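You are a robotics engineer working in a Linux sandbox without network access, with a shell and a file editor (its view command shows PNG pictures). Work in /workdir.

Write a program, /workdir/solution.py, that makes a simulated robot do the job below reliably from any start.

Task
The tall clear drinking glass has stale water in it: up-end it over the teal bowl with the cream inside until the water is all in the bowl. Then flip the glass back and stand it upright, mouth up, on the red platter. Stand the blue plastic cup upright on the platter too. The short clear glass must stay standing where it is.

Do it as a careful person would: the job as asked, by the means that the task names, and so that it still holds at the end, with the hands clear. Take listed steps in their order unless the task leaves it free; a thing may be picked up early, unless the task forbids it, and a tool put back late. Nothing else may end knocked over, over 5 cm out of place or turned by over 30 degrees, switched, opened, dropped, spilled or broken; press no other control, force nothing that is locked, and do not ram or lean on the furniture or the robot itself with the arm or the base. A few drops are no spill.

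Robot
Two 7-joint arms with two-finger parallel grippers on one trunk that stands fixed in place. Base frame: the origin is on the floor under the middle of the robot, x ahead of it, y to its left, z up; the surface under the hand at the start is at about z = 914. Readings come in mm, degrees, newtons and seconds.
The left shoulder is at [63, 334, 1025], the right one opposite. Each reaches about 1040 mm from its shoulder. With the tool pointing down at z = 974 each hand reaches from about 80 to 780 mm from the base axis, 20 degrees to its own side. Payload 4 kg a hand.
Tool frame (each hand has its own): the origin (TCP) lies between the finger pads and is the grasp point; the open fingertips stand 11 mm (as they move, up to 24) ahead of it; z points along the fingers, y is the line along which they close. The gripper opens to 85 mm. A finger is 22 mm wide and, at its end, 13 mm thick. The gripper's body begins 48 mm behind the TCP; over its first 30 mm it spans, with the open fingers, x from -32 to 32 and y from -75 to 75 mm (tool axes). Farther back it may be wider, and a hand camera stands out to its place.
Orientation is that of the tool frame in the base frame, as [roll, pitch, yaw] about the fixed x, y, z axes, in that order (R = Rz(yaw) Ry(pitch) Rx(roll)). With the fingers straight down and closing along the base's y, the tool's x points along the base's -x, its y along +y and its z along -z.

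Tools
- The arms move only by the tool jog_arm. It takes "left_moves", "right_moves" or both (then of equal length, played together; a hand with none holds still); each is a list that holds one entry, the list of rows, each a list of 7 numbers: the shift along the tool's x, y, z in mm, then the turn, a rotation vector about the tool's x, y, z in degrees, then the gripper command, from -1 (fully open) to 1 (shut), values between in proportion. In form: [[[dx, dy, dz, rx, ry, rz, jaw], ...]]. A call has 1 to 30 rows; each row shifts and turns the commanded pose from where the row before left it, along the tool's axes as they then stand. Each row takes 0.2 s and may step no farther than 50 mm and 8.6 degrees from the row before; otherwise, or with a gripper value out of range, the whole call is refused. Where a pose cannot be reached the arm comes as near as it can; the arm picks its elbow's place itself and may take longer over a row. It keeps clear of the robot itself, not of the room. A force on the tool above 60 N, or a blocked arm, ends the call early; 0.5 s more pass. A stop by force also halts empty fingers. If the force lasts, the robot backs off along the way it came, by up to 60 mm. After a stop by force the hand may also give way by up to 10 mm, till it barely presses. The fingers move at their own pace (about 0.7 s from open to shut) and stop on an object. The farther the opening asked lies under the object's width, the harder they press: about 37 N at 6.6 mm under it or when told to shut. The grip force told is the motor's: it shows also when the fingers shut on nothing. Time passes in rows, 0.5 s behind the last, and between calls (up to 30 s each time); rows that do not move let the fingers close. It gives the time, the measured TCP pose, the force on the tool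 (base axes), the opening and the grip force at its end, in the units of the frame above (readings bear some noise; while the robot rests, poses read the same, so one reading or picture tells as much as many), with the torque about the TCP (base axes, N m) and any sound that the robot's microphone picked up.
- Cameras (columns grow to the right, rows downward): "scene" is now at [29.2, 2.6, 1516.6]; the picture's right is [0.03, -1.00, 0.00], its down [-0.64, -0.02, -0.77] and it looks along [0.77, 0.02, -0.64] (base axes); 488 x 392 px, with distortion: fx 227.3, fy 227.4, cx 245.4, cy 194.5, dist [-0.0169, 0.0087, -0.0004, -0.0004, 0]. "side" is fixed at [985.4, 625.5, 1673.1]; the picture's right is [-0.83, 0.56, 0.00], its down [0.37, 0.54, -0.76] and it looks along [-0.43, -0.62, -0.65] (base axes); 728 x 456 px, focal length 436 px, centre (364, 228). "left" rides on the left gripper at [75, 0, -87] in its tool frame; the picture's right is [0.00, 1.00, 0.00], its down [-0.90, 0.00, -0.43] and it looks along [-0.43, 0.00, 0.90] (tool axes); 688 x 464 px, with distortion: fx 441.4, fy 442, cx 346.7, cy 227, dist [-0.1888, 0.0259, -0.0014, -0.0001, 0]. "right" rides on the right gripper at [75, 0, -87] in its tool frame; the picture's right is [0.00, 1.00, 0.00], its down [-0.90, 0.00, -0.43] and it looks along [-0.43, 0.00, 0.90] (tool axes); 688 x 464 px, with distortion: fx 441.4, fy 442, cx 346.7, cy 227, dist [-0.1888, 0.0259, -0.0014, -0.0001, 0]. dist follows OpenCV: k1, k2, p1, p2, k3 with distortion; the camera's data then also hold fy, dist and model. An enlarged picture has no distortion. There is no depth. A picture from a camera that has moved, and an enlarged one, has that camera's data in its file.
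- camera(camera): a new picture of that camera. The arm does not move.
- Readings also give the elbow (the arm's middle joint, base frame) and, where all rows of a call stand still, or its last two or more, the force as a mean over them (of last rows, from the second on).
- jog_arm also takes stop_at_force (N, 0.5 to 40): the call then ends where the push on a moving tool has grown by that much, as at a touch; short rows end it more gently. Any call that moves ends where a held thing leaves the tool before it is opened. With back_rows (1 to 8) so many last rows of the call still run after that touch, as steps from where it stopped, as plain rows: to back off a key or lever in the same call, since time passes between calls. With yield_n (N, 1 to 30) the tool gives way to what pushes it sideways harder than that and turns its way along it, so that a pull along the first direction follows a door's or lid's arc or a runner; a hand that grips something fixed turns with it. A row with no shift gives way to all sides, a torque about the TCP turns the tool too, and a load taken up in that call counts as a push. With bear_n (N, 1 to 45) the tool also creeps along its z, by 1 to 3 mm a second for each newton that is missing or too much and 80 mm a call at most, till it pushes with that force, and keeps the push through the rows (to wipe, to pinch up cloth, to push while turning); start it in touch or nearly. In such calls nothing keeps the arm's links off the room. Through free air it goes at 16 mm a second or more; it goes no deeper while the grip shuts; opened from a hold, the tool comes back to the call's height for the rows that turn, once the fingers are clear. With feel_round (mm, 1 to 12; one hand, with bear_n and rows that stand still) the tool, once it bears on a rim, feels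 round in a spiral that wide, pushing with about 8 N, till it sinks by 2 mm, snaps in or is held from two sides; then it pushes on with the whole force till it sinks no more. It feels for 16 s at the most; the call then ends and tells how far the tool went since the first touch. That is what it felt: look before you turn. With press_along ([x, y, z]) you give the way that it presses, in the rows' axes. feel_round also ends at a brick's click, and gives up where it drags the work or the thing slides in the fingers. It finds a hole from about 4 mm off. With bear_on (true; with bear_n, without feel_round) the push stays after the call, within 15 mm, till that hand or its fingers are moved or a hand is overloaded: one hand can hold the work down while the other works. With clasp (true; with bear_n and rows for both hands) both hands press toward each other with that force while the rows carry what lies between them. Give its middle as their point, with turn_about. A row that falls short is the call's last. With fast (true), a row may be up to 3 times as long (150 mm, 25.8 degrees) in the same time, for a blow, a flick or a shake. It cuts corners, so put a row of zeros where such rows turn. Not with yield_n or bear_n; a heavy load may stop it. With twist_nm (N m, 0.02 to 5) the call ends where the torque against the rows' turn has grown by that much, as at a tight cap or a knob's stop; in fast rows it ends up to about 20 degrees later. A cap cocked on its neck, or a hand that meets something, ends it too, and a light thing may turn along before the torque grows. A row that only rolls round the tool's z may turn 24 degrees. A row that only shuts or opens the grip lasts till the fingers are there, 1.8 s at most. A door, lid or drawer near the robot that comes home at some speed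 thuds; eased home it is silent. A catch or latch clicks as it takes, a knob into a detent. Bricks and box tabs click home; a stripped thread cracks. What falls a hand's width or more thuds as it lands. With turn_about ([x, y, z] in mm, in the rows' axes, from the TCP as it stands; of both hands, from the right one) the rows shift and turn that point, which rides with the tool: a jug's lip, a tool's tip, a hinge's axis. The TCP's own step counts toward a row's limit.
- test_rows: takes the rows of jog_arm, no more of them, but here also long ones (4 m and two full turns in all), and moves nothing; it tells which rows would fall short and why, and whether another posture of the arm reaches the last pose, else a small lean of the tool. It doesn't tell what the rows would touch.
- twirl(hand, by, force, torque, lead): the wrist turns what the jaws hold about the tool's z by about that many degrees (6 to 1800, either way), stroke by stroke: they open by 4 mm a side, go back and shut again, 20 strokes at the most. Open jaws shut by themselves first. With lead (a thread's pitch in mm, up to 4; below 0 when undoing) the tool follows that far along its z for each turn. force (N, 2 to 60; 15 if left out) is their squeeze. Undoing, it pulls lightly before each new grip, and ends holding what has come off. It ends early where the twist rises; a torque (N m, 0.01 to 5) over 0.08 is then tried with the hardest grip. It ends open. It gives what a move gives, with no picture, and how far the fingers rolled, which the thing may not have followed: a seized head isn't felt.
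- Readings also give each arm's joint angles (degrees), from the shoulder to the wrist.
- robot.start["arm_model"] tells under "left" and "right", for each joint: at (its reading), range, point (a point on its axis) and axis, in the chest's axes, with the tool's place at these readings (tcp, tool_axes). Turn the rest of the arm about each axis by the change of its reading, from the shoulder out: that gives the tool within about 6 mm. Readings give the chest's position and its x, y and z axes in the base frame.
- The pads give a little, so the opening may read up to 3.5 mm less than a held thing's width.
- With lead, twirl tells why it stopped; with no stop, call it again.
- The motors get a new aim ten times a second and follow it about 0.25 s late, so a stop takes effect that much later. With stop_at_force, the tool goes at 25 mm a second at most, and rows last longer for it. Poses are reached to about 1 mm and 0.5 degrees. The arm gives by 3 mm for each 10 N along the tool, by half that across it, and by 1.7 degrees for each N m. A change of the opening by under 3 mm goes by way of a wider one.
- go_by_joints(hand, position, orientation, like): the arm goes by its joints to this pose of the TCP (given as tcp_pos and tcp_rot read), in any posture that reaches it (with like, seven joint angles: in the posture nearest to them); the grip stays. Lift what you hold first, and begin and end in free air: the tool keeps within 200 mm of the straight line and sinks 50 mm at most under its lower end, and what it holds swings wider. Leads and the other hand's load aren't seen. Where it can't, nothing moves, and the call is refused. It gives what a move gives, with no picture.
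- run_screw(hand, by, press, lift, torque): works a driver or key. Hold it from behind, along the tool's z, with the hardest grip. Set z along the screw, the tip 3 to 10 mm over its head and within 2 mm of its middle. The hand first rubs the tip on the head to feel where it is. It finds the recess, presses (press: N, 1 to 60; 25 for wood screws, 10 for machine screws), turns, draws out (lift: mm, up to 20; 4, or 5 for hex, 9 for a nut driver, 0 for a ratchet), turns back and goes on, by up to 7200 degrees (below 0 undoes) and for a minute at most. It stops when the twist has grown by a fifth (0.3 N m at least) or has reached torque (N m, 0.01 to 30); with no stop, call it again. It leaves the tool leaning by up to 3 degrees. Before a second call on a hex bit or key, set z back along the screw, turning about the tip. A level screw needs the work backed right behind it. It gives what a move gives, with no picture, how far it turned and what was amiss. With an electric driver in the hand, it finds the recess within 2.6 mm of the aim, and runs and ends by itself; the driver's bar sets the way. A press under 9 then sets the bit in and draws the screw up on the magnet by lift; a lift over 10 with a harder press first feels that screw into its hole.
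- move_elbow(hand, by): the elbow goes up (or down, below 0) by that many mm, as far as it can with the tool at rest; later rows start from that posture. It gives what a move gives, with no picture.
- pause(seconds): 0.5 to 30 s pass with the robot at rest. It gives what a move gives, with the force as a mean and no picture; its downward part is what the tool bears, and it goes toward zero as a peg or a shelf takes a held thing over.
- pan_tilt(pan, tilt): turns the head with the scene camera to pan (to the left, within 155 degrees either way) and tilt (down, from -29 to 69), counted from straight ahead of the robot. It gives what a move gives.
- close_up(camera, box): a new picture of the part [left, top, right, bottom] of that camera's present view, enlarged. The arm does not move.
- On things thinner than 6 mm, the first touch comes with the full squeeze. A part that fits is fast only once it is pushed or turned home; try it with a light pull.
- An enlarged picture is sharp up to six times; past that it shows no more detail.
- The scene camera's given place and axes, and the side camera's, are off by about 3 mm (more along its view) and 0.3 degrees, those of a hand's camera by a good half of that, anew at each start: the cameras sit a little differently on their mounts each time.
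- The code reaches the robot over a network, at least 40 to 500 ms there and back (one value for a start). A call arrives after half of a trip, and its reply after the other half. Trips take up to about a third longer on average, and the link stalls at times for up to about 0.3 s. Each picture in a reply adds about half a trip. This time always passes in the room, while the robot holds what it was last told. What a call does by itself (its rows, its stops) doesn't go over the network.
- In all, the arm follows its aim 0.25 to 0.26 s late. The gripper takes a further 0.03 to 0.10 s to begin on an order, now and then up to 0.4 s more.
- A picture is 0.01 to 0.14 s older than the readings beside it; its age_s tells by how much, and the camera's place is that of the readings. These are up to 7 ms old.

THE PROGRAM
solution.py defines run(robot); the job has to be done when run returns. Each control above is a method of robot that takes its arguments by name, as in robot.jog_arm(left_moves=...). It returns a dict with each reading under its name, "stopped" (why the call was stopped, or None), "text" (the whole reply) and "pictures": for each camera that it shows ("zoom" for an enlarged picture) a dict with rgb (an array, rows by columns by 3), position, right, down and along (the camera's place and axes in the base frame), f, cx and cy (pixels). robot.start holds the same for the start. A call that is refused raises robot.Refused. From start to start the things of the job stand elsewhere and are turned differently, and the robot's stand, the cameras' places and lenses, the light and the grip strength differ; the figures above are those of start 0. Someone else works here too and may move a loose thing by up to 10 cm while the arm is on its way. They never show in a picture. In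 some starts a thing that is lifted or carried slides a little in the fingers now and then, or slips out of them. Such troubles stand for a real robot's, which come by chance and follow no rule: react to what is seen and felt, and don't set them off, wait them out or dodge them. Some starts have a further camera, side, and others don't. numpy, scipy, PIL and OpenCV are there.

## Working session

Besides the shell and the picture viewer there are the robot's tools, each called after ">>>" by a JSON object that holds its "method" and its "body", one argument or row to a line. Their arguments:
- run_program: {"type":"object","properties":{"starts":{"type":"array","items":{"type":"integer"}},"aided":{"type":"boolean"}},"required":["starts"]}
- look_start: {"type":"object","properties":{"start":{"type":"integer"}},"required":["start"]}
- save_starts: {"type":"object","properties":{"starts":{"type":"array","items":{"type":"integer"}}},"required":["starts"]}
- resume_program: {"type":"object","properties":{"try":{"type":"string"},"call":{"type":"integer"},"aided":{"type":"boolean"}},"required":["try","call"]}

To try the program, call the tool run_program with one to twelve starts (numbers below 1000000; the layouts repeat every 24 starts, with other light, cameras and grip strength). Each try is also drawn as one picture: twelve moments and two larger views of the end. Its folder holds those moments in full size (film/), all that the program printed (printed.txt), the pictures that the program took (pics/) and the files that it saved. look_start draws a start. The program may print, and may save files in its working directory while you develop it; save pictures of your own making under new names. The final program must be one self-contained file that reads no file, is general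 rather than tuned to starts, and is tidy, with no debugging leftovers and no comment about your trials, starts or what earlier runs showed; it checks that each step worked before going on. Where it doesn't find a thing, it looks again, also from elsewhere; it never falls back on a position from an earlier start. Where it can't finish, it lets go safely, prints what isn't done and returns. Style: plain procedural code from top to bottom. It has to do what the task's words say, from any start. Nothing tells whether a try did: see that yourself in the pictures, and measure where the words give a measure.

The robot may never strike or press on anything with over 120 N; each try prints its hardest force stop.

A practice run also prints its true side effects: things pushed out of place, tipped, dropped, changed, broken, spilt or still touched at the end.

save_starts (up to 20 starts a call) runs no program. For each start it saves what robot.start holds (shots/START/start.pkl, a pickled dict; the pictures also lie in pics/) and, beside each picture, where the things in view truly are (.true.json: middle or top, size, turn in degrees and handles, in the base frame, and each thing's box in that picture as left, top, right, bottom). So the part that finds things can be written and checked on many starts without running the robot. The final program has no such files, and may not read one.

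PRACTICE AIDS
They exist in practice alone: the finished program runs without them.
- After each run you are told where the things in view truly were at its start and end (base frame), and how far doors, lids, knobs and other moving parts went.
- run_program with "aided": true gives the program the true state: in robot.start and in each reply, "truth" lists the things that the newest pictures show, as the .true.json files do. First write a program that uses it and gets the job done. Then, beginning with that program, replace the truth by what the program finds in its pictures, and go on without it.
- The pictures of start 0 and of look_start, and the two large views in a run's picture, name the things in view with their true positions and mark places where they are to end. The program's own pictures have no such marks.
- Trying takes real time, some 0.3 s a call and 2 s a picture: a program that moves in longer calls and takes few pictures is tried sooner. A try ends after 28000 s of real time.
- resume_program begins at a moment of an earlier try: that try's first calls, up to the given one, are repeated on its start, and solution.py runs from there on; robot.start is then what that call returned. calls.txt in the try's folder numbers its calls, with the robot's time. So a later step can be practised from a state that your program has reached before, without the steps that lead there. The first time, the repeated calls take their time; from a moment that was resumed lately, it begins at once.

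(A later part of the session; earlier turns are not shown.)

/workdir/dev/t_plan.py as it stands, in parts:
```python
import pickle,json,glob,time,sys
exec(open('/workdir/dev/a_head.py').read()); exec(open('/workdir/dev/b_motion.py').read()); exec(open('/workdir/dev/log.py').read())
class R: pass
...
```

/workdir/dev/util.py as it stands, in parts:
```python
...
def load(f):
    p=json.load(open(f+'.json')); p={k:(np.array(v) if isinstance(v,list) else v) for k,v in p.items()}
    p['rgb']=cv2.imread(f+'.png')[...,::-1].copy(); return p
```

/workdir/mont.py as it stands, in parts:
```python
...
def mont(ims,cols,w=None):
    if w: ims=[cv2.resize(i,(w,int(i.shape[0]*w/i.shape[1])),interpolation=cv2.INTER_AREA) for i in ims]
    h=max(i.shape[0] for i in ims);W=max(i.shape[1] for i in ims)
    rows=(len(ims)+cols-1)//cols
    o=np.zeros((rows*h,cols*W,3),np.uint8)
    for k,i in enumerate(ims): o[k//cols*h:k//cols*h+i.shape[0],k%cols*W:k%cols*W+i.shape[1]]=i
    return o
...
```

```bash
cd /workdir/runs; for s in 0 1 2 3 5 7 8 9 10 11 12 13; do echo "=== $s"; grep -nE -B1 "MOVED" 007_start$s/printed.txt | cut -c1-170 | head -12; done; echo; sed -n 3,28p 007_start9/printed.txt | cut -c1-170
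```

```text
=== 0
=== 1
=== 2
=== 3
30-        held glass in tool [-55.9  -0.3  31.8] tilt 2 
31:        MOVED bowl [600.0, -208.0, 944.0] -> [648.0, -238.0, 944.0] tilt 0 yaw 156.0 158.0
=== 5
=== 7
71- 126.9 place:jog r [ 575.9   99.7 1091.7   37.8   46.4    2.1] q[175 -48  93  88  81  60 -56] F[-0.4  0.5  0.3] o85.2 g0.0  right hand out of reach, approached as far 
72:        MOVED cup [374.0, 244.0, 63.0] -> [346.0, 1167.0, 41.0] tilt 73 yaw -171.0 -133.0
73- 128.2 place:jog r [ 577.1   99.  1092.9   37.3   46.3    2.2] q[175 -49  90  88  84  62 -56] F[-0.3  0.5 -0.1] o85.2 g0.1  right hand out of reach, approached as far 
74:        MOVED cup [346.0, 1167.0, 41.0] -> [787.0, 1182.0, 33.0] tilt 85 yaw -133.0 -39.0
75- 131.3 run:jog r [ 576.6   98.4 1194.    37.5   19.7    0.1] q[165 -43  86 104 114  50 -83] F[-0.3 -0.7  0.2] o85.2 g0.1 
76:        MOVED cup [787.0, 1182.0, 33.0] -> [797.0, 1174.0, 32.0] tilt 86 yaw -39.0 -39.0
=== 8
=== 9
=== 10
=== 11
7-  29.3 pick:jog r [ 416.1 -140.1  999.3   89.9   24.3    0. ] q[116 -72  87 121  16  36  67] F[-0.6  0.8  0.6] o85.1 g0.0 
8:        MOVED cup [392.0, -17.0, 964.0] -> [451.0, -14.0, 964.0] tilt 0 yaw -101.0 -103.0
--
10-        held glass in tool [-20.5   0.2  16.3] tilt 0 
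11:        MOVED cup [451.0, -14.0, 964.0] -> [463.0, -14.0, 964.0] tilt 0 yaw -103.0 -103.0
=== 12
=== 13

plan glass [ 452.5 -103.  1000.    82.5   24.     0. ] [-39.2  13.1 -24.9 103.7 116.2 -85.6 -64.4]
  28.9 pick:swing r [ 445.6 -159.3 1194.2   82.5   20.     0. ] q[-37  13 -22 104 116 -86 -64] F[-0.2  0.1 -0.3] o85.2 g0.0 
  30.7 pick:jog r [ 445.3 -159.7 1094.1   82.8   23.9    0. ] q[-36  20 -23 112 119 -75 -52] F[-0.2 -0.3 -0.6] o85.2 g0.0 
  33.0 pick:jog r [ 445.  -154.7 1024.5   82.4   23.9    0. ] q[-34  27 -22 118 116 -67 -41] F[ 0.8  0.3 -0.3] o85.2 g0.1 
  35.3 pick:jog r [ 452.4 -104.   999.5   82.4   23.9    0. ] q[-27  31 -25 120 109 -58 -37] F[-0.4 -0.1 -0.8] o85.2 g0.0 
  36.9 pick:set_jaw r [ 452.1 -104.3  999.5   82.4   24.1   -0. ] q[-27  31 -25 120 109 -58 -37] F[-0.1  0.1  0. ] o64.4 g30.6 
        held glass in tool [-21.1   0.2  15.3] tilt 0 
  39.2 pick:jog r [ 451.7 -103.1 1101.7   82.4   23.9   -0.1] q[-28  18 -25 113 114 -68 -55] F[-0.8  1.6  0.5] o0.0 g23.4 stopped in row 9 (right hand): the held thing le
        held glass in tool [-116.2   -6.2   52.9] tilt 0 
  40.9 run:pick r [ 452.  -103.7 1100.9   82.3   23.9   -0.1] q[-28  18 -25 113 114 -68 -55] F[-0.6 -0.3  0.1] o0.0 g22.9 
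        held glass in tool [-115.3   -6.5   53.1] tilt 0 
  42.9 pick:set_jaw r [ 452.  -103.6 1100.9   82.3   23.9   -0.1] q[-28  18 -25 113 114 -68 -55] F[ 0.1  0.6 -0.8] o84.9 g0.0 
plan glass [ 445.5 -105.  1000.    82.5   24.     0. ] [-39.8  12.3 -24.5 104.7 116.1 -86.4 -63.9]
  52.7 pick:jog r [ 452.3 -103.6 1194.1   82.1   20.6    0.2] q[-30  12 -24 105 113 -78 -67] F[-0.9 -0.3 -0.3] o84.9 g0.0 
  54.1 pick:swing r [ 438.1 -161.7 1193.7   82.4   20.     0.1] q[-36  12 -20 105 116 -87 -63] F[-0.4 -0.2 -1.2] o84.9 g0.1 
  55.9 pick:jog r [ 436.2 -160.2 1095.7   82.7   23.8   -0.2] q[-36  18 -22 114 118 -76 -51] F[ 0.2  0.9 -0.4] o84.9 g0.0 
  58.2 pick:jog r [ 440.6 -158.  1022.9   82.3   24.1   -0.2] q[-34  27 -21 119 116 -67 -40] F[-0.4 -0.4  0.8] o84.9 g0.1 
  60.5 pick:jog r [ 445.6 -104.5 1000.3   82.5   24.3    0.4] q[-27  30 -24 121 109 -59 -37] F[-1.1  0.1  0.4] o84.9 g0.1 
  62.1 pick:set_jaw r [ 445.3 -104.6 1000.6   82.6   24.2    0.3] q[-27  30 -24 122 109 -59 -37] F[-1.2 -0.3  0.2] o60.9 g30.5 
        held glass in tool [-22.8   0.3  14.2] tilt 0 
  64.4 pick:jog r [ 445.1 -105.4 1119.6   82.4   24.    -0.2] q[-29  16 -24 112 114 -71 -58] F[ 0.   0.3 -2.3] o60.9 g30.2 
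        held glass in tool [-22.9   0.4  14. ] tilt 0 
  66.0 run:pick r [ 445.2 -105.5 1119.3   82.3   23.9   -0.1] q[-29  16 -24 112 114 -71 -58] F[ 0.1  0.4 -3.1] o60.9 g30.0 
        held glass in tool [-22.6   0.3  13.9] tilt 0 
  69.8 run:jog r [ 591.8 -219.4 1119.6   67.8   23.9    0.3] q[-32  27 -18  95 116 -69 -66] F[-0.4  0.4 -3. ] o60.9 g30.2 
        held glass in tool [-22.9  -0.1  14.1] tilt 0 
```

```bash
cd /workdir/runs; sed -n 3,47p 007_start3/printed.txt | grep -v "held glass" | cut -c1-230; head -20 007_start3/calls.txt | cut -c1-200
```

```text
plan glass [ 417.  -68. 1000.   90.   24.    0.] [-33.9  13.3 -24.9 103.6 117.1 -87.4 -63.7]
  23.6 pick:swing r [ 463.8 -314.5 1361.1    7.3   -1.6  -47. ] q[  5 -31   8 127  52 -12  -1] F[-6.2 -3.3  0.1] o86.4 g3.4 stopped (right hand): the force on the tool passed its limit at 68 N (the readings are from after the stop
  28.6 pick:jog r [ 412.4 -124.9 1091.5   91.5   24.7    1.1] q[124 -82  60 114  39  54  29] F[ 0.3 -1.1 -0.5] o85.3 g0.1  stops so far: 1, the hardest at 68 N
  30.6 pick:jog r [ 417.2 -121.7 1024.6   90.1   23.8    0. ] q[123 -88  67 120  47  48  31] F[ 0.3 -0.1  1.3] o85.3 g0.0  stops so far: 1, the hardest at 68 N
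  32.7 pick:jog r [ 417.6  -68.  1000.4   90.1   23.9    0. ] q[130 -86  74 123  54  38  26] F[ 0.5 -0.2 -0.1] o85.3 g0.1  stops so far: 1, the hardest at 68 N
  34.3 pick:set_jaw r [ 417.5  -68.2 1000.7   90.    24.    -0. ] q[130 -86  74 123  54  38  26] F[-0.1 -0.8  2.6] o65.2 g41.3  stops so far: 1, the hardest at 68 N
  36.5 pick:jog r [ 416.5  -67.4 1118.9   89.7   24.1   -0. ] q[131 -76  61 114  42  46  22] F[ 0.1  0.2 -2. ] o67.3 g41.0  stops so far: 1, the hardest at 68 N
  38.1 run:pick r [ 416.4  -67.3 1118.5   89.7   24.1   -0. ] q[131 -76  61 114  42  46  22] F[ 0.2 -0.8 -2.5] o67.3 g41.6  stops so far: 1, the hardest at 68 N
  42.1 run:jog r [ 571.2 -196.4 1119.3   67.6   24.1   -0.1] q[120 -77  64 102  48  49  23] F[-0.2  0.4 -2.8] o67.3 g41.3  stops so far: 1, the hardest at 68 N
pour 91.25896758458123 [ 603.1 -199.7 1106.2   67.5   -8.   178. ]
  47.4 run:jog r [ 550.8 -176.7 1071.4   67.4   23.9   61.9] q[116 -68  80 111  32  31 -23] F[-0.2 -0.3 -2.8] o67.3 g41.2  stops so far: 1, the hardest at 68 N
  51.1 run:jog r [ 560.8 -174.6 1051.5   67.4   24.1   91.9] q[116 -65  87 111  20  27 -40] F[-0.2 -0.3 -2.3] o67.3 g40.4  stops so far: 1, the hardest at 68 N
  55.0 run:jog r [ 578.3 -182.5 1047.1   67.4   17.3  120.1] q[116 -70  91 110   8  24 -52] F[-0.4 -0.2 -1.9] o67.3 g40.0  stops so far: 1, the hardest at 68 N
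  58.5 run:jog r [ 603.4 -198.8 1106.5   67.5   -7.9  178.1] q[117 -88  87 107 -17  24 -76] F[ 0.1  0.6 -2.6] o67.3 g40.5  stops so far: 1, the hardest at 68 N
  61.2 <module>:run r [ 603.5 -199.1 1106.4   67.4   -7.9  178.1] q[117 -88  87 107 -17  24 -76] F[ 0.2 -0.1 -2.1] o67.3 g40.4  stops so far: 1, the hardest at 68 N
  65.3 run:jog r [ 557.2 -175.2 1055.4   67.5   23.8   84.1] q[116 -66  86 111  22  27 -35] F[-0.4  0.1 -2.5] o67.2 g39.0  stops so far: 1, the hardest at 68 N
  69.1 run:jog r [ 570.2 -196.1 1121.    68.    24.     0.4] q[121 -77  64 102  48  50  23] F[-0.4 -0.2 -2.3] o67.2 g39.3  stops so far: 1, the hardest at 68 N
        MOVED bowl [600.0, -208.0, 944.0] -> [648.0, -238.0, 944.0] tilt 0 yaw 156.0 158.0
  70.7 <module>:run r [ 570.  -196.2 1120.6   68.    24.     0.4] q[120 -77  64 102  48  50  23] F[ 0.1  0.5 -1.1] o67.2 g38.6  stops so far: 1, the hardest at 68 N
set down [ 749.4  136.1 1006.    60.    24.     0. ] 117.88859199325285
  75.2 place:jog r [ 749.4  135.  1121.2   59.8   23.8   -0.4] q[172 -66  93  64  62  31   6] F[ 0.1 -0.7 -2.3] o66.8 g37.2  stops so far: 1, the hardest at 68 N
set down [ 749.4  136.1 1006.    60.    24.     0. ] 118.27030688518434
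  77.8 place:jog r [ 749.   137.9 1044.9   59.8   22.7   -0.2] q[170 -70 100  72  69  20   0] F[ 1.7  1.8 16.5] o66.8 g37.5  stops so far: 1, the hardest at 68 N
  79.2 place:jog r [ 749.2  137.7 1044.7   59.8   23.3    0. ] q[171 -70  99  71  68  21   0] F[ 0.8  0.6 -1.1] o66.8 g37.3 stopped in row 4 (right hand): the force on the tool changed by as much as was asked; the commanded pose n
  80.7 place:set_jaw r [ 748.3  137.9 1045.    59.9   24.4    0.1] q[171 -70  99  70  68  23   0] F[-0.1  1.1 -0.5] o84.6 g0.1  stops so far: 1, the hardest at 68 N
  82.7 place:jog r [ 723.5   89.1 1029.3   60.    24.     0. ] q[163 -68 101  82  70  17  -4] F[-0.4  0.3  0.1] o84.6 g0.0  stops so far: 1, the hardest at 68 N
  84.4 place:jog r [ 721.9   87.6 1101.4   60.1   24.1    0.1] q[163 -65  93  77  64  26   1] F[ 0.5  0.5 -0.5] o84.6 g0.1  stops so far: 1, the hardest at 68 N
plan cup [521.   39.5 990.   -7.5  48.    0. ] [  60.5   20.9  -16.3   92.2   79.1   78.7 -109.8]
  90.1 pick:jog r [ 721.4   87.7 1193.3   60.    20.1    0.1] q[163 -62  87  71  60  32   4] F[0.6 1.2 0.1] o84.6 g0.0  stops so far: 1, the hardest at 68 N
1 5.6 s go_by_joints
2 12.8 s go_by_joints
3 12.9 s close_up
4 13.1 s camera
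5 13.2 s close_up
6 13.3 s close_up
7 13.4 s camera
8 13.7 s close_up
9 13.8 s close_up
10 23.6 s go_by_joints
11 28.6 s jog_arm
12 28.6 s camera
13 28.8 s camera
14 28.9 s close_up
15 30.6 s jog_arm
16 30.6 s camera
17 32.7 s jog_arm
18 34.3 s jog_arm
19 36.5 s jog_arm
20 38.1 s pause
```

```bash
cd /workdir; cat mm.py mont.py; ls runs/007_start3/pics | grep png | tr '\n' ' '; python3 - <<'E'
import pickle
M,_=pickle.load(open('/workdir/runs/007_start0/meta.pkl','rb'))
import glob
f=sorted(x for x in glob.glob('/workdir/runs/007_start0/pics/*.png') if '/000_' not in x)
for m,x in zip(M,f): print(x.split('/')[-1],m['tag'],m['cam'],m['zoom'],sep='|',end='  ')
E
cd runs/007_start0/pics; python3 /workdir/mm.py 3 660 000_scene.png 000_left.png 000_right.png $(ls *.png | grep -v ^000 | head -6)
```

```text
import sys,cv2,os
from mont import mont
# mm.py cols width files...
ims=[]
for f in sys.argv[3:]:
    im=cv2.imread(f); 
    w=int(sys.argv[2]); im=cv2.resize(im,(w,int(im.shape[0]*w/im.shape[1])),interpolation=cv2.INTER_AREA if w<im.shape[1] else cv2.INTER_CUBIC)
    t=f.replace('runs/','').replace('/pics/',' ').replace('/film/',' ').replace('.png','')
    cv2.putText(im,t,(3,14),0,0.45,(0,255,255),1); ims.append(im)
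cv2.imwrite('/workdir/pics/mm.png',mont(ims,int(sys.argv[1])))
import pickle,sys,numpy as np,cv2
def mont(ims,cols,w=None):
    if w: ims=[cv2.resize(i,(w,int(i.shape[0]*w/i.shape[1])),interpolation=cv2.INTER_AREA) for i in ims]
    h=max(i.shape[0] for i in ims);W=max(i.shape[1] for i in ims)
    rows=(len(ims)+cols-1)//cols
    o=np.zeros((rows*h,cols*W,3),np.uint8)
    for k,i in enumerate(ims): o[k//cols*h:k//cols*h+i.shape[0],k%cols*W:k%cols*W+i.shape[1]]=i
    return o
if __name__=='__main__':
    cam=sys.argv[1]; ids=[int(a) for a in sys.argv[4:]]
    ims=[]
    for i in ids:
        im=pickle.load(open(f'shots/{i}/start.pkl','rb'))['pictures'][cam]['rgb'][...,::-1].copy()
        cv2.putText(im,str(i),(5,25),0,1,(0,255,255),2); ims.append(im)
    cv2.imwrite('pics/m_'+cam+'.png',mont(ims,int(sys.argv[2]),int(sys.argv[3])))
000_left.png 000_right.png 000_scene.png 000_side.png 005_zoom.png 006_left.png 007_zoom.png 008_zoom.png 009_right.png 010_zoom.png 011_zoom.png 015_right.png 017_left.png 018_zoom.png 020_right.png 026_right.png 029_left.png 030_zoom.png 039_right.png 044_right.png 047_right.png 048_left.png 049_zoom.png 055_right.png 057_right.png 058_left.png 064_right.png 065_left.png 066_zoom.png 068_right.png 074_right.png 081_right.png 082_left.png 083_zoom.png 085_right.png 091_right.png 094_right.png 095_left.png 096_zoom.png 102_right.png 104_right.png 105_left.png 109_right.png 110_left.png 111_zoom.png 005_zoom.png|survey|scene|True  006_left.png|survey|left|False  007_zoom.png|survey|left|True  008_zoom.png|survey|left|True  009_right.png|survey|right|False  010_zoom.png|survey|right|True  011_zoom.png|survey|right|True  015_right.png|hover glass|right|False  016_left.png|hover glass|left|False  017_zoom.png|hover glass|scene|True  020_right.png|near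 glass|right|False  026_right.png|held glass|right|False  029_left.png|over bowl|left|False  030_zoom.png|over bowl|scene|True  039_right.png|upended|right|False  044_right.png|emptied|right|False  047_right.png|over platter glass|right|False  048_left.png|over platter glass|left|False  049_zoom.png|over platter glass|scene|True  055_right.png|left glass|right|False  058_right.png|above glass|right|False  059_left.png|above glass|left|False  064_right.png|hover cup|right|False  065_left.png|hover cup|left|False  067_zoom.png|hover cup|scene|True  069_right.png|near cup|right|False  075_right.png|held cup|right|False  078_right.png|over platter cup|right|False  079_left.png|over platter cup|left|False  080_zoom.png|over platter cup|scene|True  086_right.png|left cup|right|False  088_right.png|above cup|right|False  089_left.png|above cup|left|False  093_right.png|end|right|False  094_left.png|end|left|False  095_zoom.png|end|scene|True  
```

View /workdir/pics/mm.png

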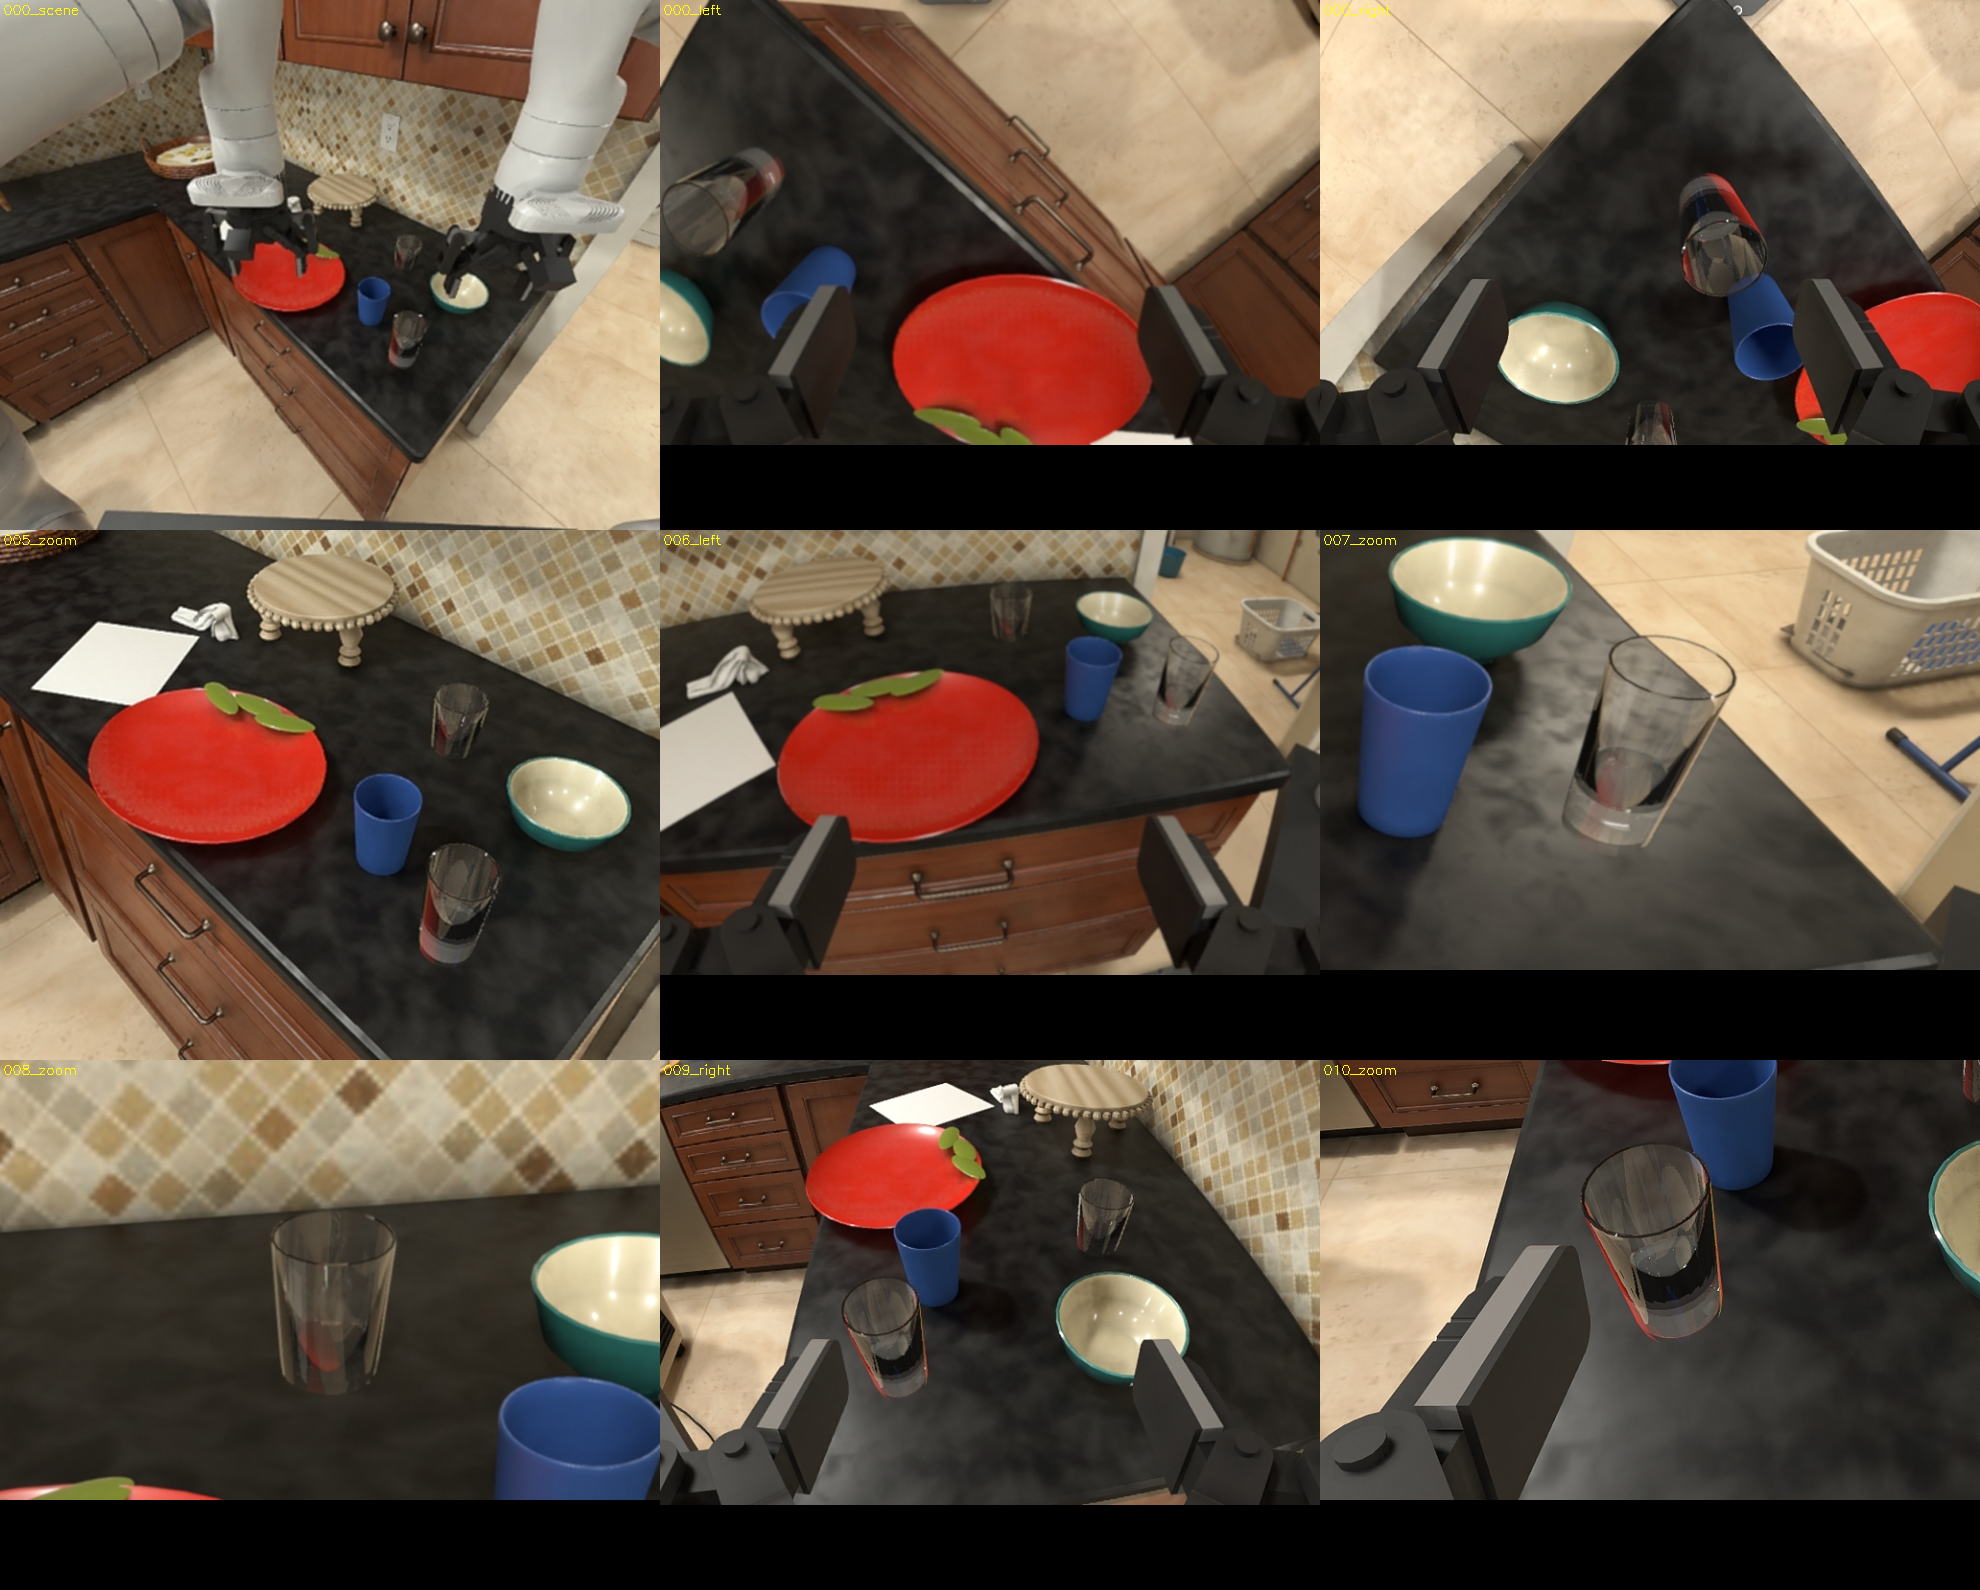

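```bash
cd /workdir; cat > dev/ds.py <<'E'
import pickle,glob,json,cv2,numpy as np
def load(f):
    f=f.replace('.png','')
    p=json.load(open(f+'.json')); p={k:(np.array(v) if isinstance(v,list) else v) for k,v in p.items()}
    p['rgb']=cv2.imread(f+'.png')[...,::-1].copy(); return p
def run(d):
    M,model=pickle.load(open(d+'/meta.pkl','rb'))
    f=sorted(x for x in glob.glob(d+'/pics/*.png') if '/000_' not in x)
    for m,x in zip(M,f): m['file']=x; m['run']=d; m['model']=model
    return M[:len(f)]
def allruns(pat='007_*'):
    return [m for d in sorted(glob.glob('/workdir/runs/'+pat),key=lambda s:(s.split('_start')[0],int(s.split('_start')[1]))) for m in run(d)]
def files(tag,cam,zoom=False,pat='007_*'):
    return [m['file'] for m in allruns(pat) if m['tag']==tag and m['cam']==cam and m['zoom']==zoom]
if __name__=='__main__':
    import sys; print(*files(sys.argv[1],sys.argv[2],len(sys.argv)>3 and sys.argv[3]=='z',*sys.argv[4:]))
E
python3 - <<'E'
import sys; sys.path.insert(0,'/workdir/dev')
import ds,os
fs=[]
for s in (0,3,9):
    for tag in ('hover glass','near glass','held glass','upended'):
        fs.append(ds.files(tag,'right',pat=f'007_start{s}')[-1])
os.system('cd /workdir; python3 mm.py 4 500 '+' '.join(f.replace('/workdir/','') for f in fs))
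E
```

```text
(no output)
```

View /workdir/pics/mm.png

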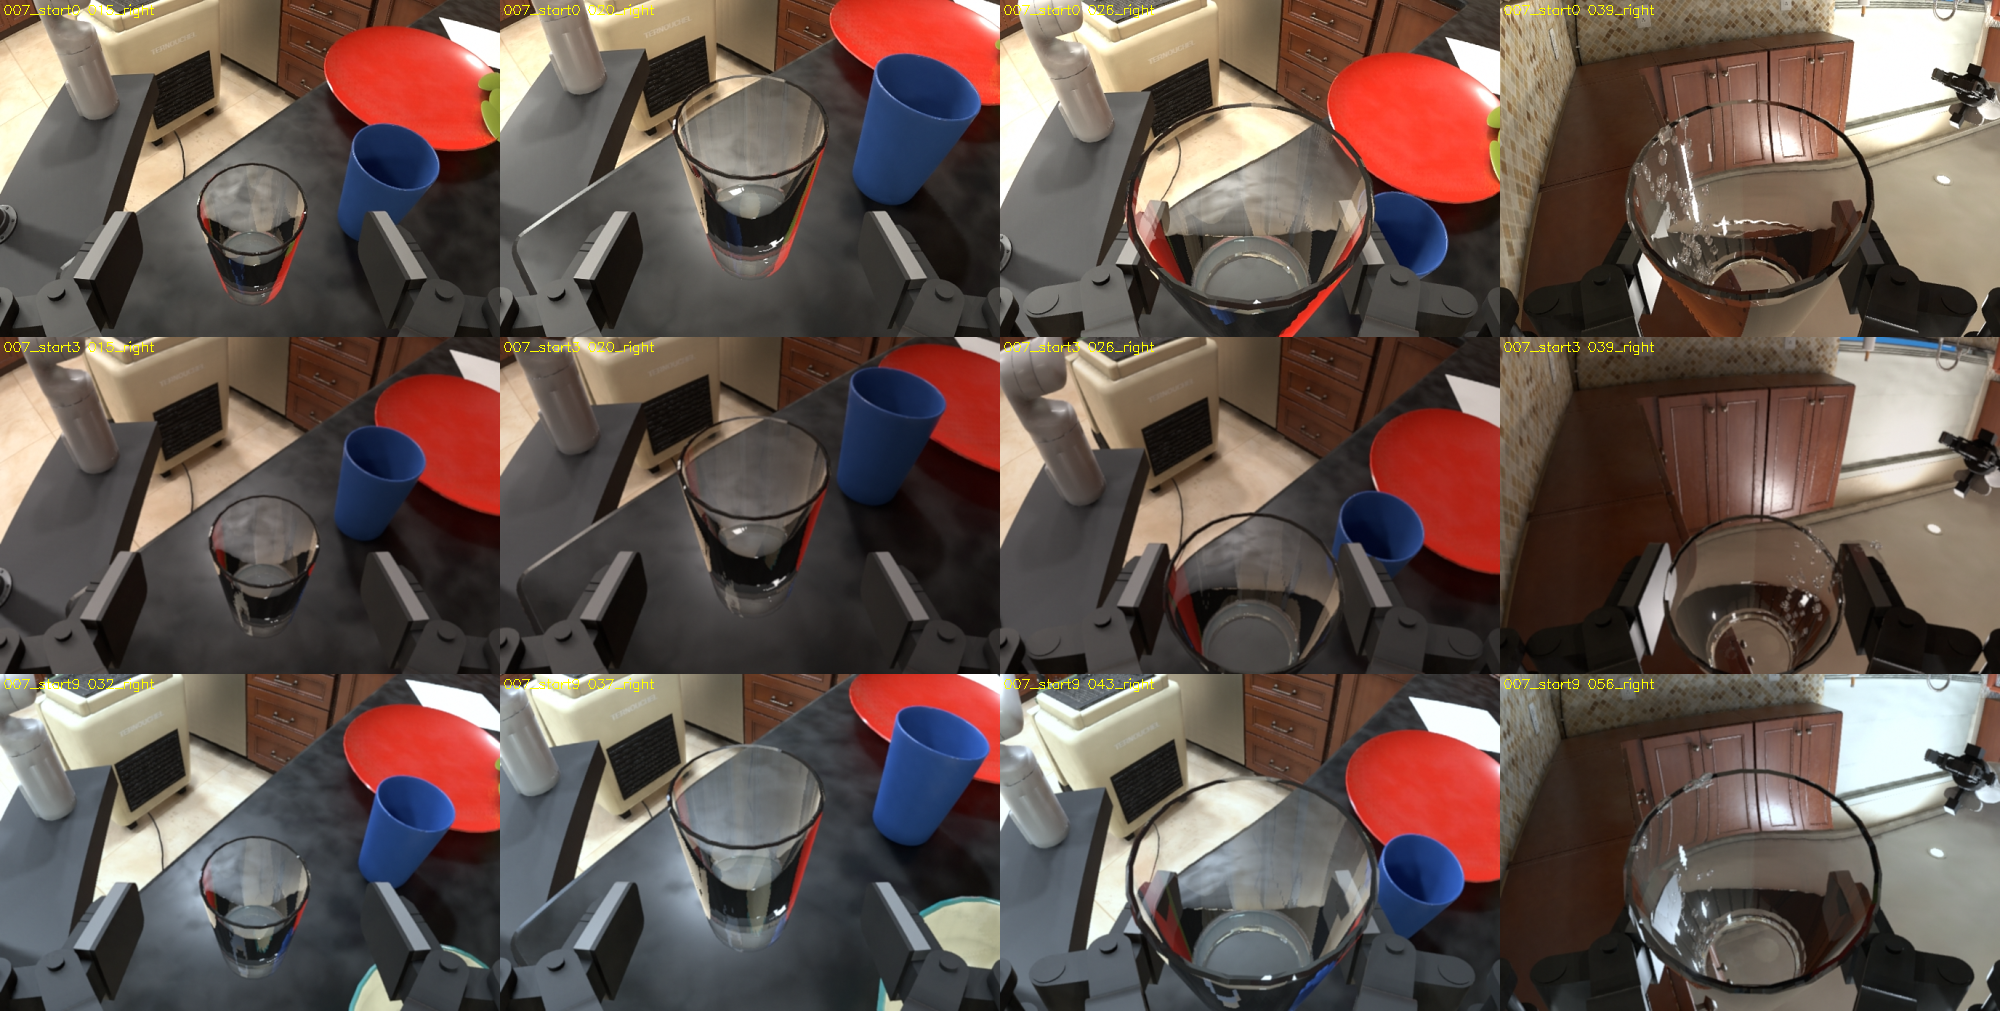

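```bash
cd /workdir; cat > dev/p1.py <<'E'
import sys; sys.path.insert(0,'/workdir/dev')
import ds, numpy as np, cv2, time
np.set_printoptions(precision=1, suppress=True, linewidth=220)
def project(pic, points):
    ray = points - np.asarray(pic["position"])
    depth = np.maximum(ray @ np.asarray(pic["along"]), 1)
    x, y = ray @ np.asarray(pic["right"]) / depth, ray @ np.asarray(pic["down"]) / depth
    k1, k2, p1, p2, k3 = pic.get("dist", np.zeros(5))
    r2 = np.minimum(x * x + y * y, 2.5)
    gain = 1 + r2 * (k1 + r2 * (k2 + r2 * k3))
    return (pic["cx"] + pic["f"] * (x * gain + 2 * p1 * x * y + p2 * (r2 + 2 * x * x)),
            pic["cy"] + pic.get("fy", pic["f"]) * (y * gain + p1 * (r2 + 2 * y * y) + 2 * p2 * x * y))
def flat(pic, centre, half, step):
    t=np.arange(-half,half+step/2,step)
    g=np.asarray(centre,float)+t[None,:,None]*np.array([1,0,0.])+t[:,None,None]*np.array([0,1,0.])
    u,v=project(pic,g)
    return cv2.remap(pic['rgb'],u.astype('f4'),v.astype('f4'),cv2.INTER_LINEAR)
if __name__=='__main__':
    M=ds.allruns()
    ims=[]
    for s in (0,3,8,12):
        for name,z,half in (('platter',936,190),('bowl',973,90),('cup',1014,50),('glass',1034,50),('short glass',999,50)):
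            for m in M:
                if m['run'].endswith(f'start{s}') and m['tag']=='survey' and (m['cam']=='scene' or not m['zoom']):
                    t=m['truth'][name]; im=flat(ds.load(m['file']),[*t['centre'][:2],z],half,half/64)[...,::-1].copy()
                    ims.append(im)
    sys.path.insert(0,'/workdir'); from mont import mont
    cv2.imwrite('/workdir/pics/mm.png',mont(ims,15))
    print(M[0]['truth'])
E
python3 dev/p1.py
```

```text
{'glass': {'name': 'water glass', 'centre': [417.0, -134.0, 974.0], 'size': [68.0, 68.0, 120.0], 'yaw': -135.0, 'tilt': 0, 'foot_top_z': [914.0, 1034.0]}, 'bowl': {'name': 'soup bowl', 'centre': [586.0, -295.0, 944.0], 'size': [140.0, 133.0, 59.0], 'yaw': 26.0, 'tilt': 0, 'foot_top_z': [914.0, 973.0]}, 'platter': {'name': 'red platter', 'centre': [671.0, 149.0, 933.0], 'size': [330.0, 283.0, 38.0], 'yaw': -127.0, 'tilt': 0, 'foot_top_z': [914.0, 952.0]}, 'cup': {'name': 'plastic cup', 'centre': [534.0, -74.0, 964.0], 'size': [74.0, 72.0, 100.0], 'yaw': -140.0, 'tilt': 0, 'foot_top_z': [914.0, 1014.0]}, 'short glass': {'name': 'short glass', 'centre': [742.0, -191.0, 957.0], 'size': [72.0, 72.0, 85.0], 'yaw': -135.0, 'tilt': 0, 'foot_top_z': [914.0, 999.0]}}
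```

View /workdir/pics/mm.png

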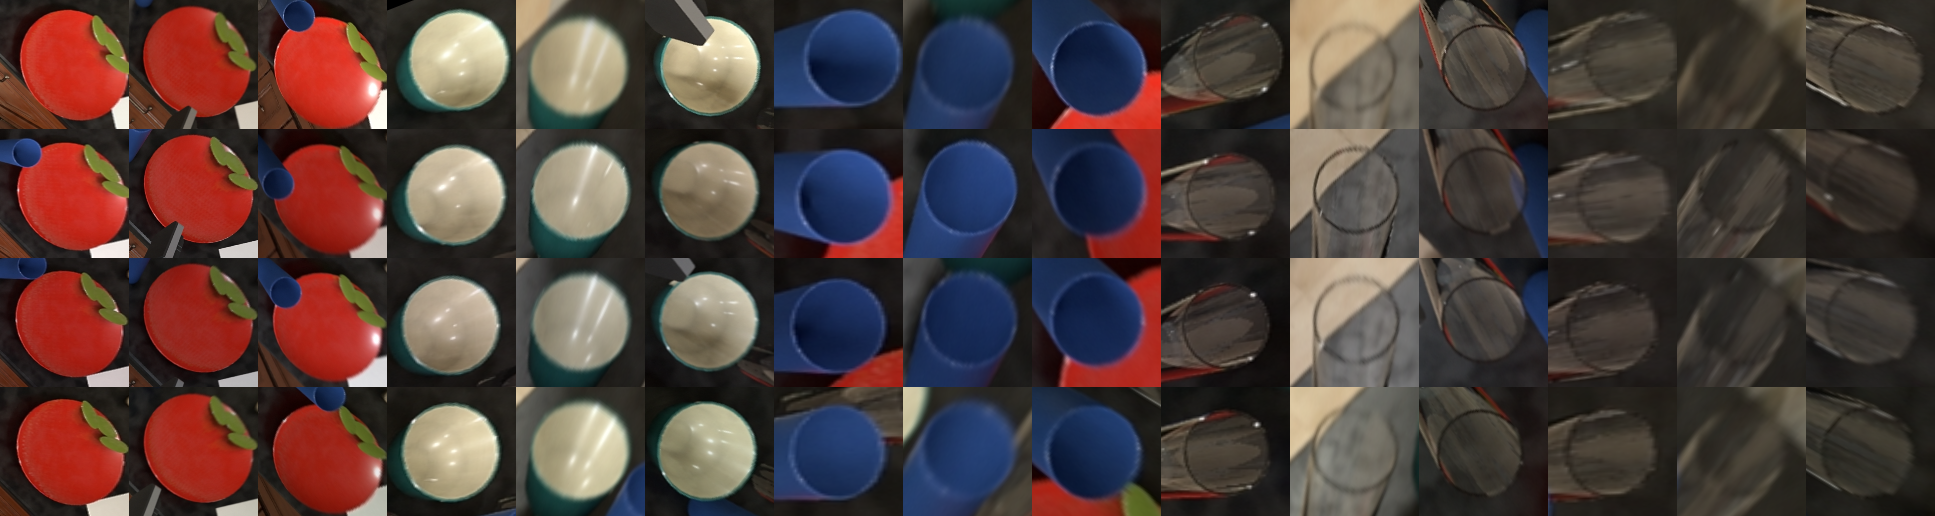

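```bash
cd /workdir; cat > dev/p2.py <<'E'
import sys; sys.path.insert(0,'/workdir/dev')
import ds, numpy as np, cv2, time
from p1 import project
np.set_printoptions(precision=2, suppress=True, linewidth=220)
SHAPE={"glass":(28,33.5,119.5),"short glass":(30,35.5,84.5),"cup":(28.5,36,99.5)}
def field(pic, sigma, knee=2.0, after=1.0):
    im=np.sqrt(pic['rgb'].astype('f4'))*16
    im=cv2.GaussianBlur(im,(0,0),sigma)
    g=(cv2.Sobel(im,cv2.CV_32F,1,0)+1j*cv2.Sobel(im,cv2.CV_32F,0,1))*(sigma/8)
    e=(g*g).mean(2); n=(abs(g)**2).mean(2)
    e=e/(n+knee**2)
    return cv2.GaussianBlur(np.dstack([e.real,e.imag]).astype('f4'),(0,0),sigma*after)
def curves(name, feet, eye):
    r0,r1,h=SHAPE[name]
    to=eye[:2]-feet[:,:2]; az=np.arctan2(to[:,1],to[:,0])[:,None]
    beta=np.arccos(np.clip((r0+(r1-r0)*(eye[2]-feet[:,2])/h)/np.linalg.norm(to,axis=1),-1,1))[:,None]
    def pts(a,s):
        r=r0+(r1-r0)*s; a,r,s=np.broadcast_arrays(a,r,s)
        return feet[:,None]+np.stack([r*np.cos(a),r*np.sin(a),h*s],-1)
    s=np.linspace(0.05,0.9,7)
    return [pts(az+np.linspace(0,2*np.pi,33),1.0),pts(az+beta,s),pts(az-beta,s),pts(az+beta*np.linspace(-0.8,0.8,7),0.0)]
def score(pic,F,cv):
    out=[]
    for c in cv:
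        u,v=project(pic,c); z=u+1j*v; m=(z[:,1:]+z[:,:-1])/2; d=np.diff(z,axis=1); d=d*d/(abs(d)**2+1e-9)
        n=len(m); val=np.concatenate([cv2.remap(F,m.real[i:i+30000].astype('f4'),m.imag[i:i+30000].astype('f4'),cv2.INTER_LINEAR) for i in range(0,n,30000)])
        out.append(-(val[...,0]*d.real+val[...,1]*d.imag).mean(1))
    return np.array(out)
def grid(c,half,step):
    t=np.arange(-half,half+step/2,step)
    return (np.asarray(c,float)+t[None,:,None]*np.array([1,0,0.])+t[:,None,None]*np.array([0,1,0.])).reshape(-1,3)
if __name__=='__main__':
    M=ds.allruns()
    name=sys.argv[1]; tag=sys.argv[2]; half=float(sys.argv[3])
    for cam,zoom in (('scene',1),('left',0),('right',0),('left',1),('right',1)):
      for mm,knee in ((1.0,1.0),(1.0,2.0),(1.5,2),(1.0,4.0)):
        R=[]
        for m in M:
            if m['tag']==tag and m['cam']==cam and m['zoom']==zoom:
                pic=ds.load(m['file']); t=m['truth'][name]; at=np.array([*t['centre'][:2],t['foot_top_z'][0]])
                u,v=project(pic,at+[0,0,50]); H,W=pic['rgb'].shape[:2]
                if not(0<u<W and 0<v<H): continue
                if zoom and cam!='scene' and abs(u-W/2)>100: continue
                px=pic['f']/np.linalg.norm(at+[0,0,80]-pic['position'])
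                F=field(pic,max(0.7,mm*px),knee)
                G=grid(at+[0.7,1.1,0],half,3); S=score(pic,F,curves(name,G,pic['position']))
                d=np.linalg.norm(G-at,axis=1); row=[]
                for w in ([1,0,0,0],[.6,.15,.15,.1],[.5,.2,.2,.1]):
                    s=np.array(w)@S; row+=[s[d<(16 if cam=='scene' else 9)].max(),s[d>24].max()]
                R.append(row)
        if R:
            R=np.array(R); print(cam,zoom,mm,knee,len(R),' | '.join(f'true {R[:,i].min():.2f}/{np.median(R[:,i]):.2f} false {np.median(R[:,i+1]):.2f}/{R[:,i+1].max():.2f} ratio {(R[:,i]/R[:,i+1]).min():.2f}' for i in (0,2,4)))
E
time python3 dev/p2.py glass survey 150; time python3 dev/p2.py "short glass" survey 150
```

```text
scene 1 1.0 1.0 12 true 0.52/0.62 false 0.88/0.91 ratio 0.61 | true 0.59/0.67 false 0.79/0.84 ratio 0.74 | true 0.61/0.70 false 0.79/0.84 ratio 0.77
scene 1 1.0 2.0 12 true 0.48/0.58 false 0.81/0.85 ratio 0.61 | true 0.56/0.63 false 0.74/0.79 ratio 0.74 | true 0.56/0.65 false 0.73/0.78 ratio 0.77
scene 1 1.5 2 12 true 0.50/0.59 false 0.81/0.83 ratio 0.63 | true 0.58/0.64 false 0.74/0.79 ratio 0.75 | true 0.58/0.67 false 0.74/0.79 ratio 0.76
scene 1 1.0 4.0 12 true 0.39/0.48 false 0.67/0.75 ratio 0.60 | true 0.46/0.52 false 0.62/0.68 ratio 0.74 | true 0.45/0.55 false 0.62/0.68 ratio 0.77
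left 0 1.0 1.0 12 true 0.56/0.62 false 0.86/0.94 ratio 0.66 | true 0.56/0.60 false 0.78/0.81 ratio 0.69 | true 0.56/0.61 false 0.77/0.80 ratio 0.69
left 0 1.0 2.0 12 true 0.47/0.57 false 0.80/0.89 ratio 0.62 | true 0.49/0.54 false 0.71/0.75 ratio 0.68 | true 0.49/0.55 false 0.69/0.73 ratio 0.68
left 0 1.5 2 12 true 0.44/0.52 false 0.80/0.88 ratio 0.57 | true 0.48/0.52 false 0.73/0.77 ratio 0.64 | true 0.48/0.54 false 0.72/0.76 ratio 0.64
left 0 1.0 4.0 12 true 0.31/0.44 false 0.66/0.77 ratio 0.52 | true 0.35/0.43 false 0.56/0.63 ratio 0.67 | true 0.37/0.44 false 0.55/0.61 ratio 0.69
right 0 1.0 1.0 12 true 0.54/0.71 false 0.89/0.93 ratio 0.61 | true 0.66/0.73 false 0.75/0.80 ratio 0.91 | true 0.68/0.75 false 0.72/0.79 ratio 0.94
right 0 1.0 2.0 12 true 0.49/0.65 false 0.85/0.89 ratio 0.59 | true 0.60/0.68 false 0.71/0.76 ratio 0.88 | true 0.63/0.70 false 0.68/0.75 ratio 0.94
right 0 1.5 2 12 true 0.46/0.64 false 0.82/0.87 ratio 0.57 | true 0.60/0.67 false 0.70/0.75 ratio 0.87 | true 0.61/0.69 false 0.68/0.74 ratio 0.93
right 0 1.0 4.0 12 true 0.40/0.53 false 0.75/0.81 ratio 0.53 | true 0.49/0.57 false 0.61/0.68 ratio 0.81 | true 0.52/0.60 false 0.59/0.66 ratio 0.88
left 1 1.0 1.0 12 true 0.67/0.78 false 0.92/0.94 ratio 0.74 | true 0.69/0.76 false 0.77/0.81 ratio 0.86 | true 0.70/0.76 false 0.75/0.79 ratio 0.88
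left 1 1.0 2.0 12 true 0.62/0.75 false 0.88/0.90 ratio 0.74 | true 0.65/0.71 false 0.71/0.75 ratio 0.86 | true 0.65/0.71 false 0.69/0.73 ratio 0.89
left 1 1.5 2 12 true 0.57/0.67 false 0.87/0.89 ratio 0.67 | true 0.58/0.65 false 0.74/0.77 ratio 0.75 | true 0.58/0.65 false 0.72/0.75 ratio 0.78
left 1 1.0 4.0 12 true 0.54/0.65 false 0.76/0.79 ratio 0.77 | true 0.56/0.62 false 0.60/0.65 ratio 0.88 | true 0.56/0.62 false 0.57/0.63 ratio 0.91
right 1 1.0 1.0 12 true 0.64/0.75 false 0.52/0.93 ratio 0.71 | true 0.72/0.76 false 0.49/0.73 ratio 0.98 | true 0.72/0.78 false 0.52/0.71 ratio 1.07
right 1 1.0 2.0 12 true 0.59/0.70 false 0.47/0.91 ratio 0.70 | true 0.67/0.71 false 0.46/0.70 ratio 0.99 | true 0.69/0.73 false 0.48/0.66 ratio 1.08
right 1 1.5 2 12 true 0.51/0.66 false 0.47/0.88 ratio 0.75 | true 0.63/0.69 false 0.44/0.70 ratio 1.02 | true 0.64/0.71 false 0.47/0.67 ratio 1.11
right 1 1.0 4.0 12 true 0.50/0.60 false 0.42/0.83 ratio 0.67 | true 0.56/0.62 false 0.40/0.63 ratio 0.99 | true 0.59/0.64 false 0.42/0.59 ratio 1.11
scene 1 1.0 1.0 12 true 0.51/0.59 false 0.44/0.86 ratio 0.70 | true 0.51/0.60 false 0.29/0.81 ratio 0.63 | true 0.49/0.62 false 0.32/0.81 ratio 0.60
scene 1 1.0 2.0 12 true 0.46/0.54 false 0.38/0.77 ratio 0.71 | true 0.45/0.55 false 0.25/0.72 ratio 0.63 | true 0.44/0.56 false 0.28/0.72 ratio 0.60
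scene 1 1.5 2 12 true 0.47/0.55 false 0.39/0.78 ratio 0.71 | true 0.46/0.56 false 0.26/0.73 ratio 0.63 | true 0.44/0.57 false 0.28/0.73 ratio 0.60
scene 1 1.0 4.0 12 true 0.36/0.43 false 0.29/0.60 ratio 0.72 | true 0.36/0.44 false 0.21/0.56 ratio 0.64 | true 0.34/0.46 false 0.23/0.57 ratio 0.60
left 0 1.0 1.0 12 true 0.36/0.41 false 0.50/0.80 ratio 0.54 | true 0.41/0.54 false 0.33/0.74 ratio 0.57 | true 0.41/0.58 false 0.33/0.74 ratio 0.57
left 0 1.0 2.0 12 true 0.32/0.36 false 0.45/0.71 ratio 0.57 | true 0.36/0.49 false 0.28/0.65 ratio 0.59 | true 0.35/0.52 false 0.30/0.65 ratio 0.59
left 0 1.5 2 12 true 0.32/0.35 false 0.46/0.73 ratio 0.53 | true 0.35/0.48 false 0.29/0.68 ratio 0.55 | true 0.35/0.52 false 0.31/0.68 ratio 0.54
left 0 1.0 4.0 12 true 0.24/0.27 false 0.36/0.55 ratio 0.53 | true 0.26/0.39 false 0.22/0.48 ratio 0.63 | true 0.26/0.42 false 0.26/0.48 ratio 0.63
right 0 1.0 1.0 12 true 0.55/0.61 false 0.37/0.83 ratio 0.70 | true 0.49/0.59 false 0.28/0.73 ratio 0.67 | true 0.47/0.60 false 0.29/0.72 ratio 0.65
right 0 1.0 2.0 12 true 0.50/0.55 false 0.31/0.75 ratio 0.73 | true 0.46/0.53 false 0.24/0.63 ratio 0.73 | true 0.43/0.54 false 0.25/0.61 ratio 0.71
right 0 1.5 2 12 true 0.51/0.54 false 0.32/0.78 ratio 0.69 | true 0.47/0.55 false 0.25/0.69 ratio 0.69 | true 0.45/0.55 false 0.26/0.68 ratio 0.67
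right 0 1.0 4.0 12 true 0.37/0.43 false 0.26/0.62 ratio 0.69 | true 0.37/0.42 false 0.20/0.49 ratio 0.77 | true 0.35/0.43 false 0.22/0.46 ratio 0.75
left 1 1.0 1.0 12 true 0.46/0.56 false 0.45/0.83 ratio 0.67 | true 0.55/0.63 false 0.31/0.71 ratio 0.76 | true 0.55/0.66 false 0.33/0.70 ratio 0.78
left 1 1.0 2.0 12 true 0.41/0.50 false 0.40/0.73 ratio 0.68 | true 0.49/0.58 false 0.28/0.61 ratio 0.81 | true 0.49/0.61 false 0.30/0.59 ratio 0.84
left 1 1.5 2 12 true 0.38/0.43 false 0.43/0.75 ratio 0.58 | true 0.45/0.53 false 0.28/0.67 ratio 0.67 | true 0.45/0.57 false 0.30/0.67 ratio 0.68
left 1 1.0 4.0 12 true 0.33/0.40 false 0.32/0.56 ratio 0.71 | true 0.38/0.48 false 0.22/0.46 ratio 0.87 | true 0.40/0.51 false 0.26/0.45 ratio 0.89
right 1 1.0 1.0 12 true 0.59/0.63 false 0.35/0.80 ratio 0.79 | true 0.61/0.66 false 0.27/0.72 ratio 0.94 | true 0.63/0.68 false 0.29/0.72 ratio 0.96
right 1 1.0 2.0 12 true 0.54/0.59 false 0.28/0.70 ratio 0.84 | true 0.56/0.62 false 0.21/0.59 ratio 1.05 | true 0.58/0.64 false 0.27/0.58 ratio 1.10
right 1 1.5 2 12 true 0.51/0.57 false 0.31/0.76 ratio 0.74 | true 0.54/0.59 false 0.23/0.67 ratio 0.84 | true 0.56/0.61 false 0.25/0.68 ratio 0.84
right 1 1.0 4.0 12 true 0.44/0.49 false 0.26/0.56 ratio 0.87 | true 0.46/0.53 false 0.18/0.47 ratio 1.11 | true 0.47/0.54 false 0.23/0.46 ratio 1.16
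real	1m4.614s
user	0m57.672s
sys	0m6.281s

real	1m3.272s
user	0m56.701s
sys	0m6.172s
```

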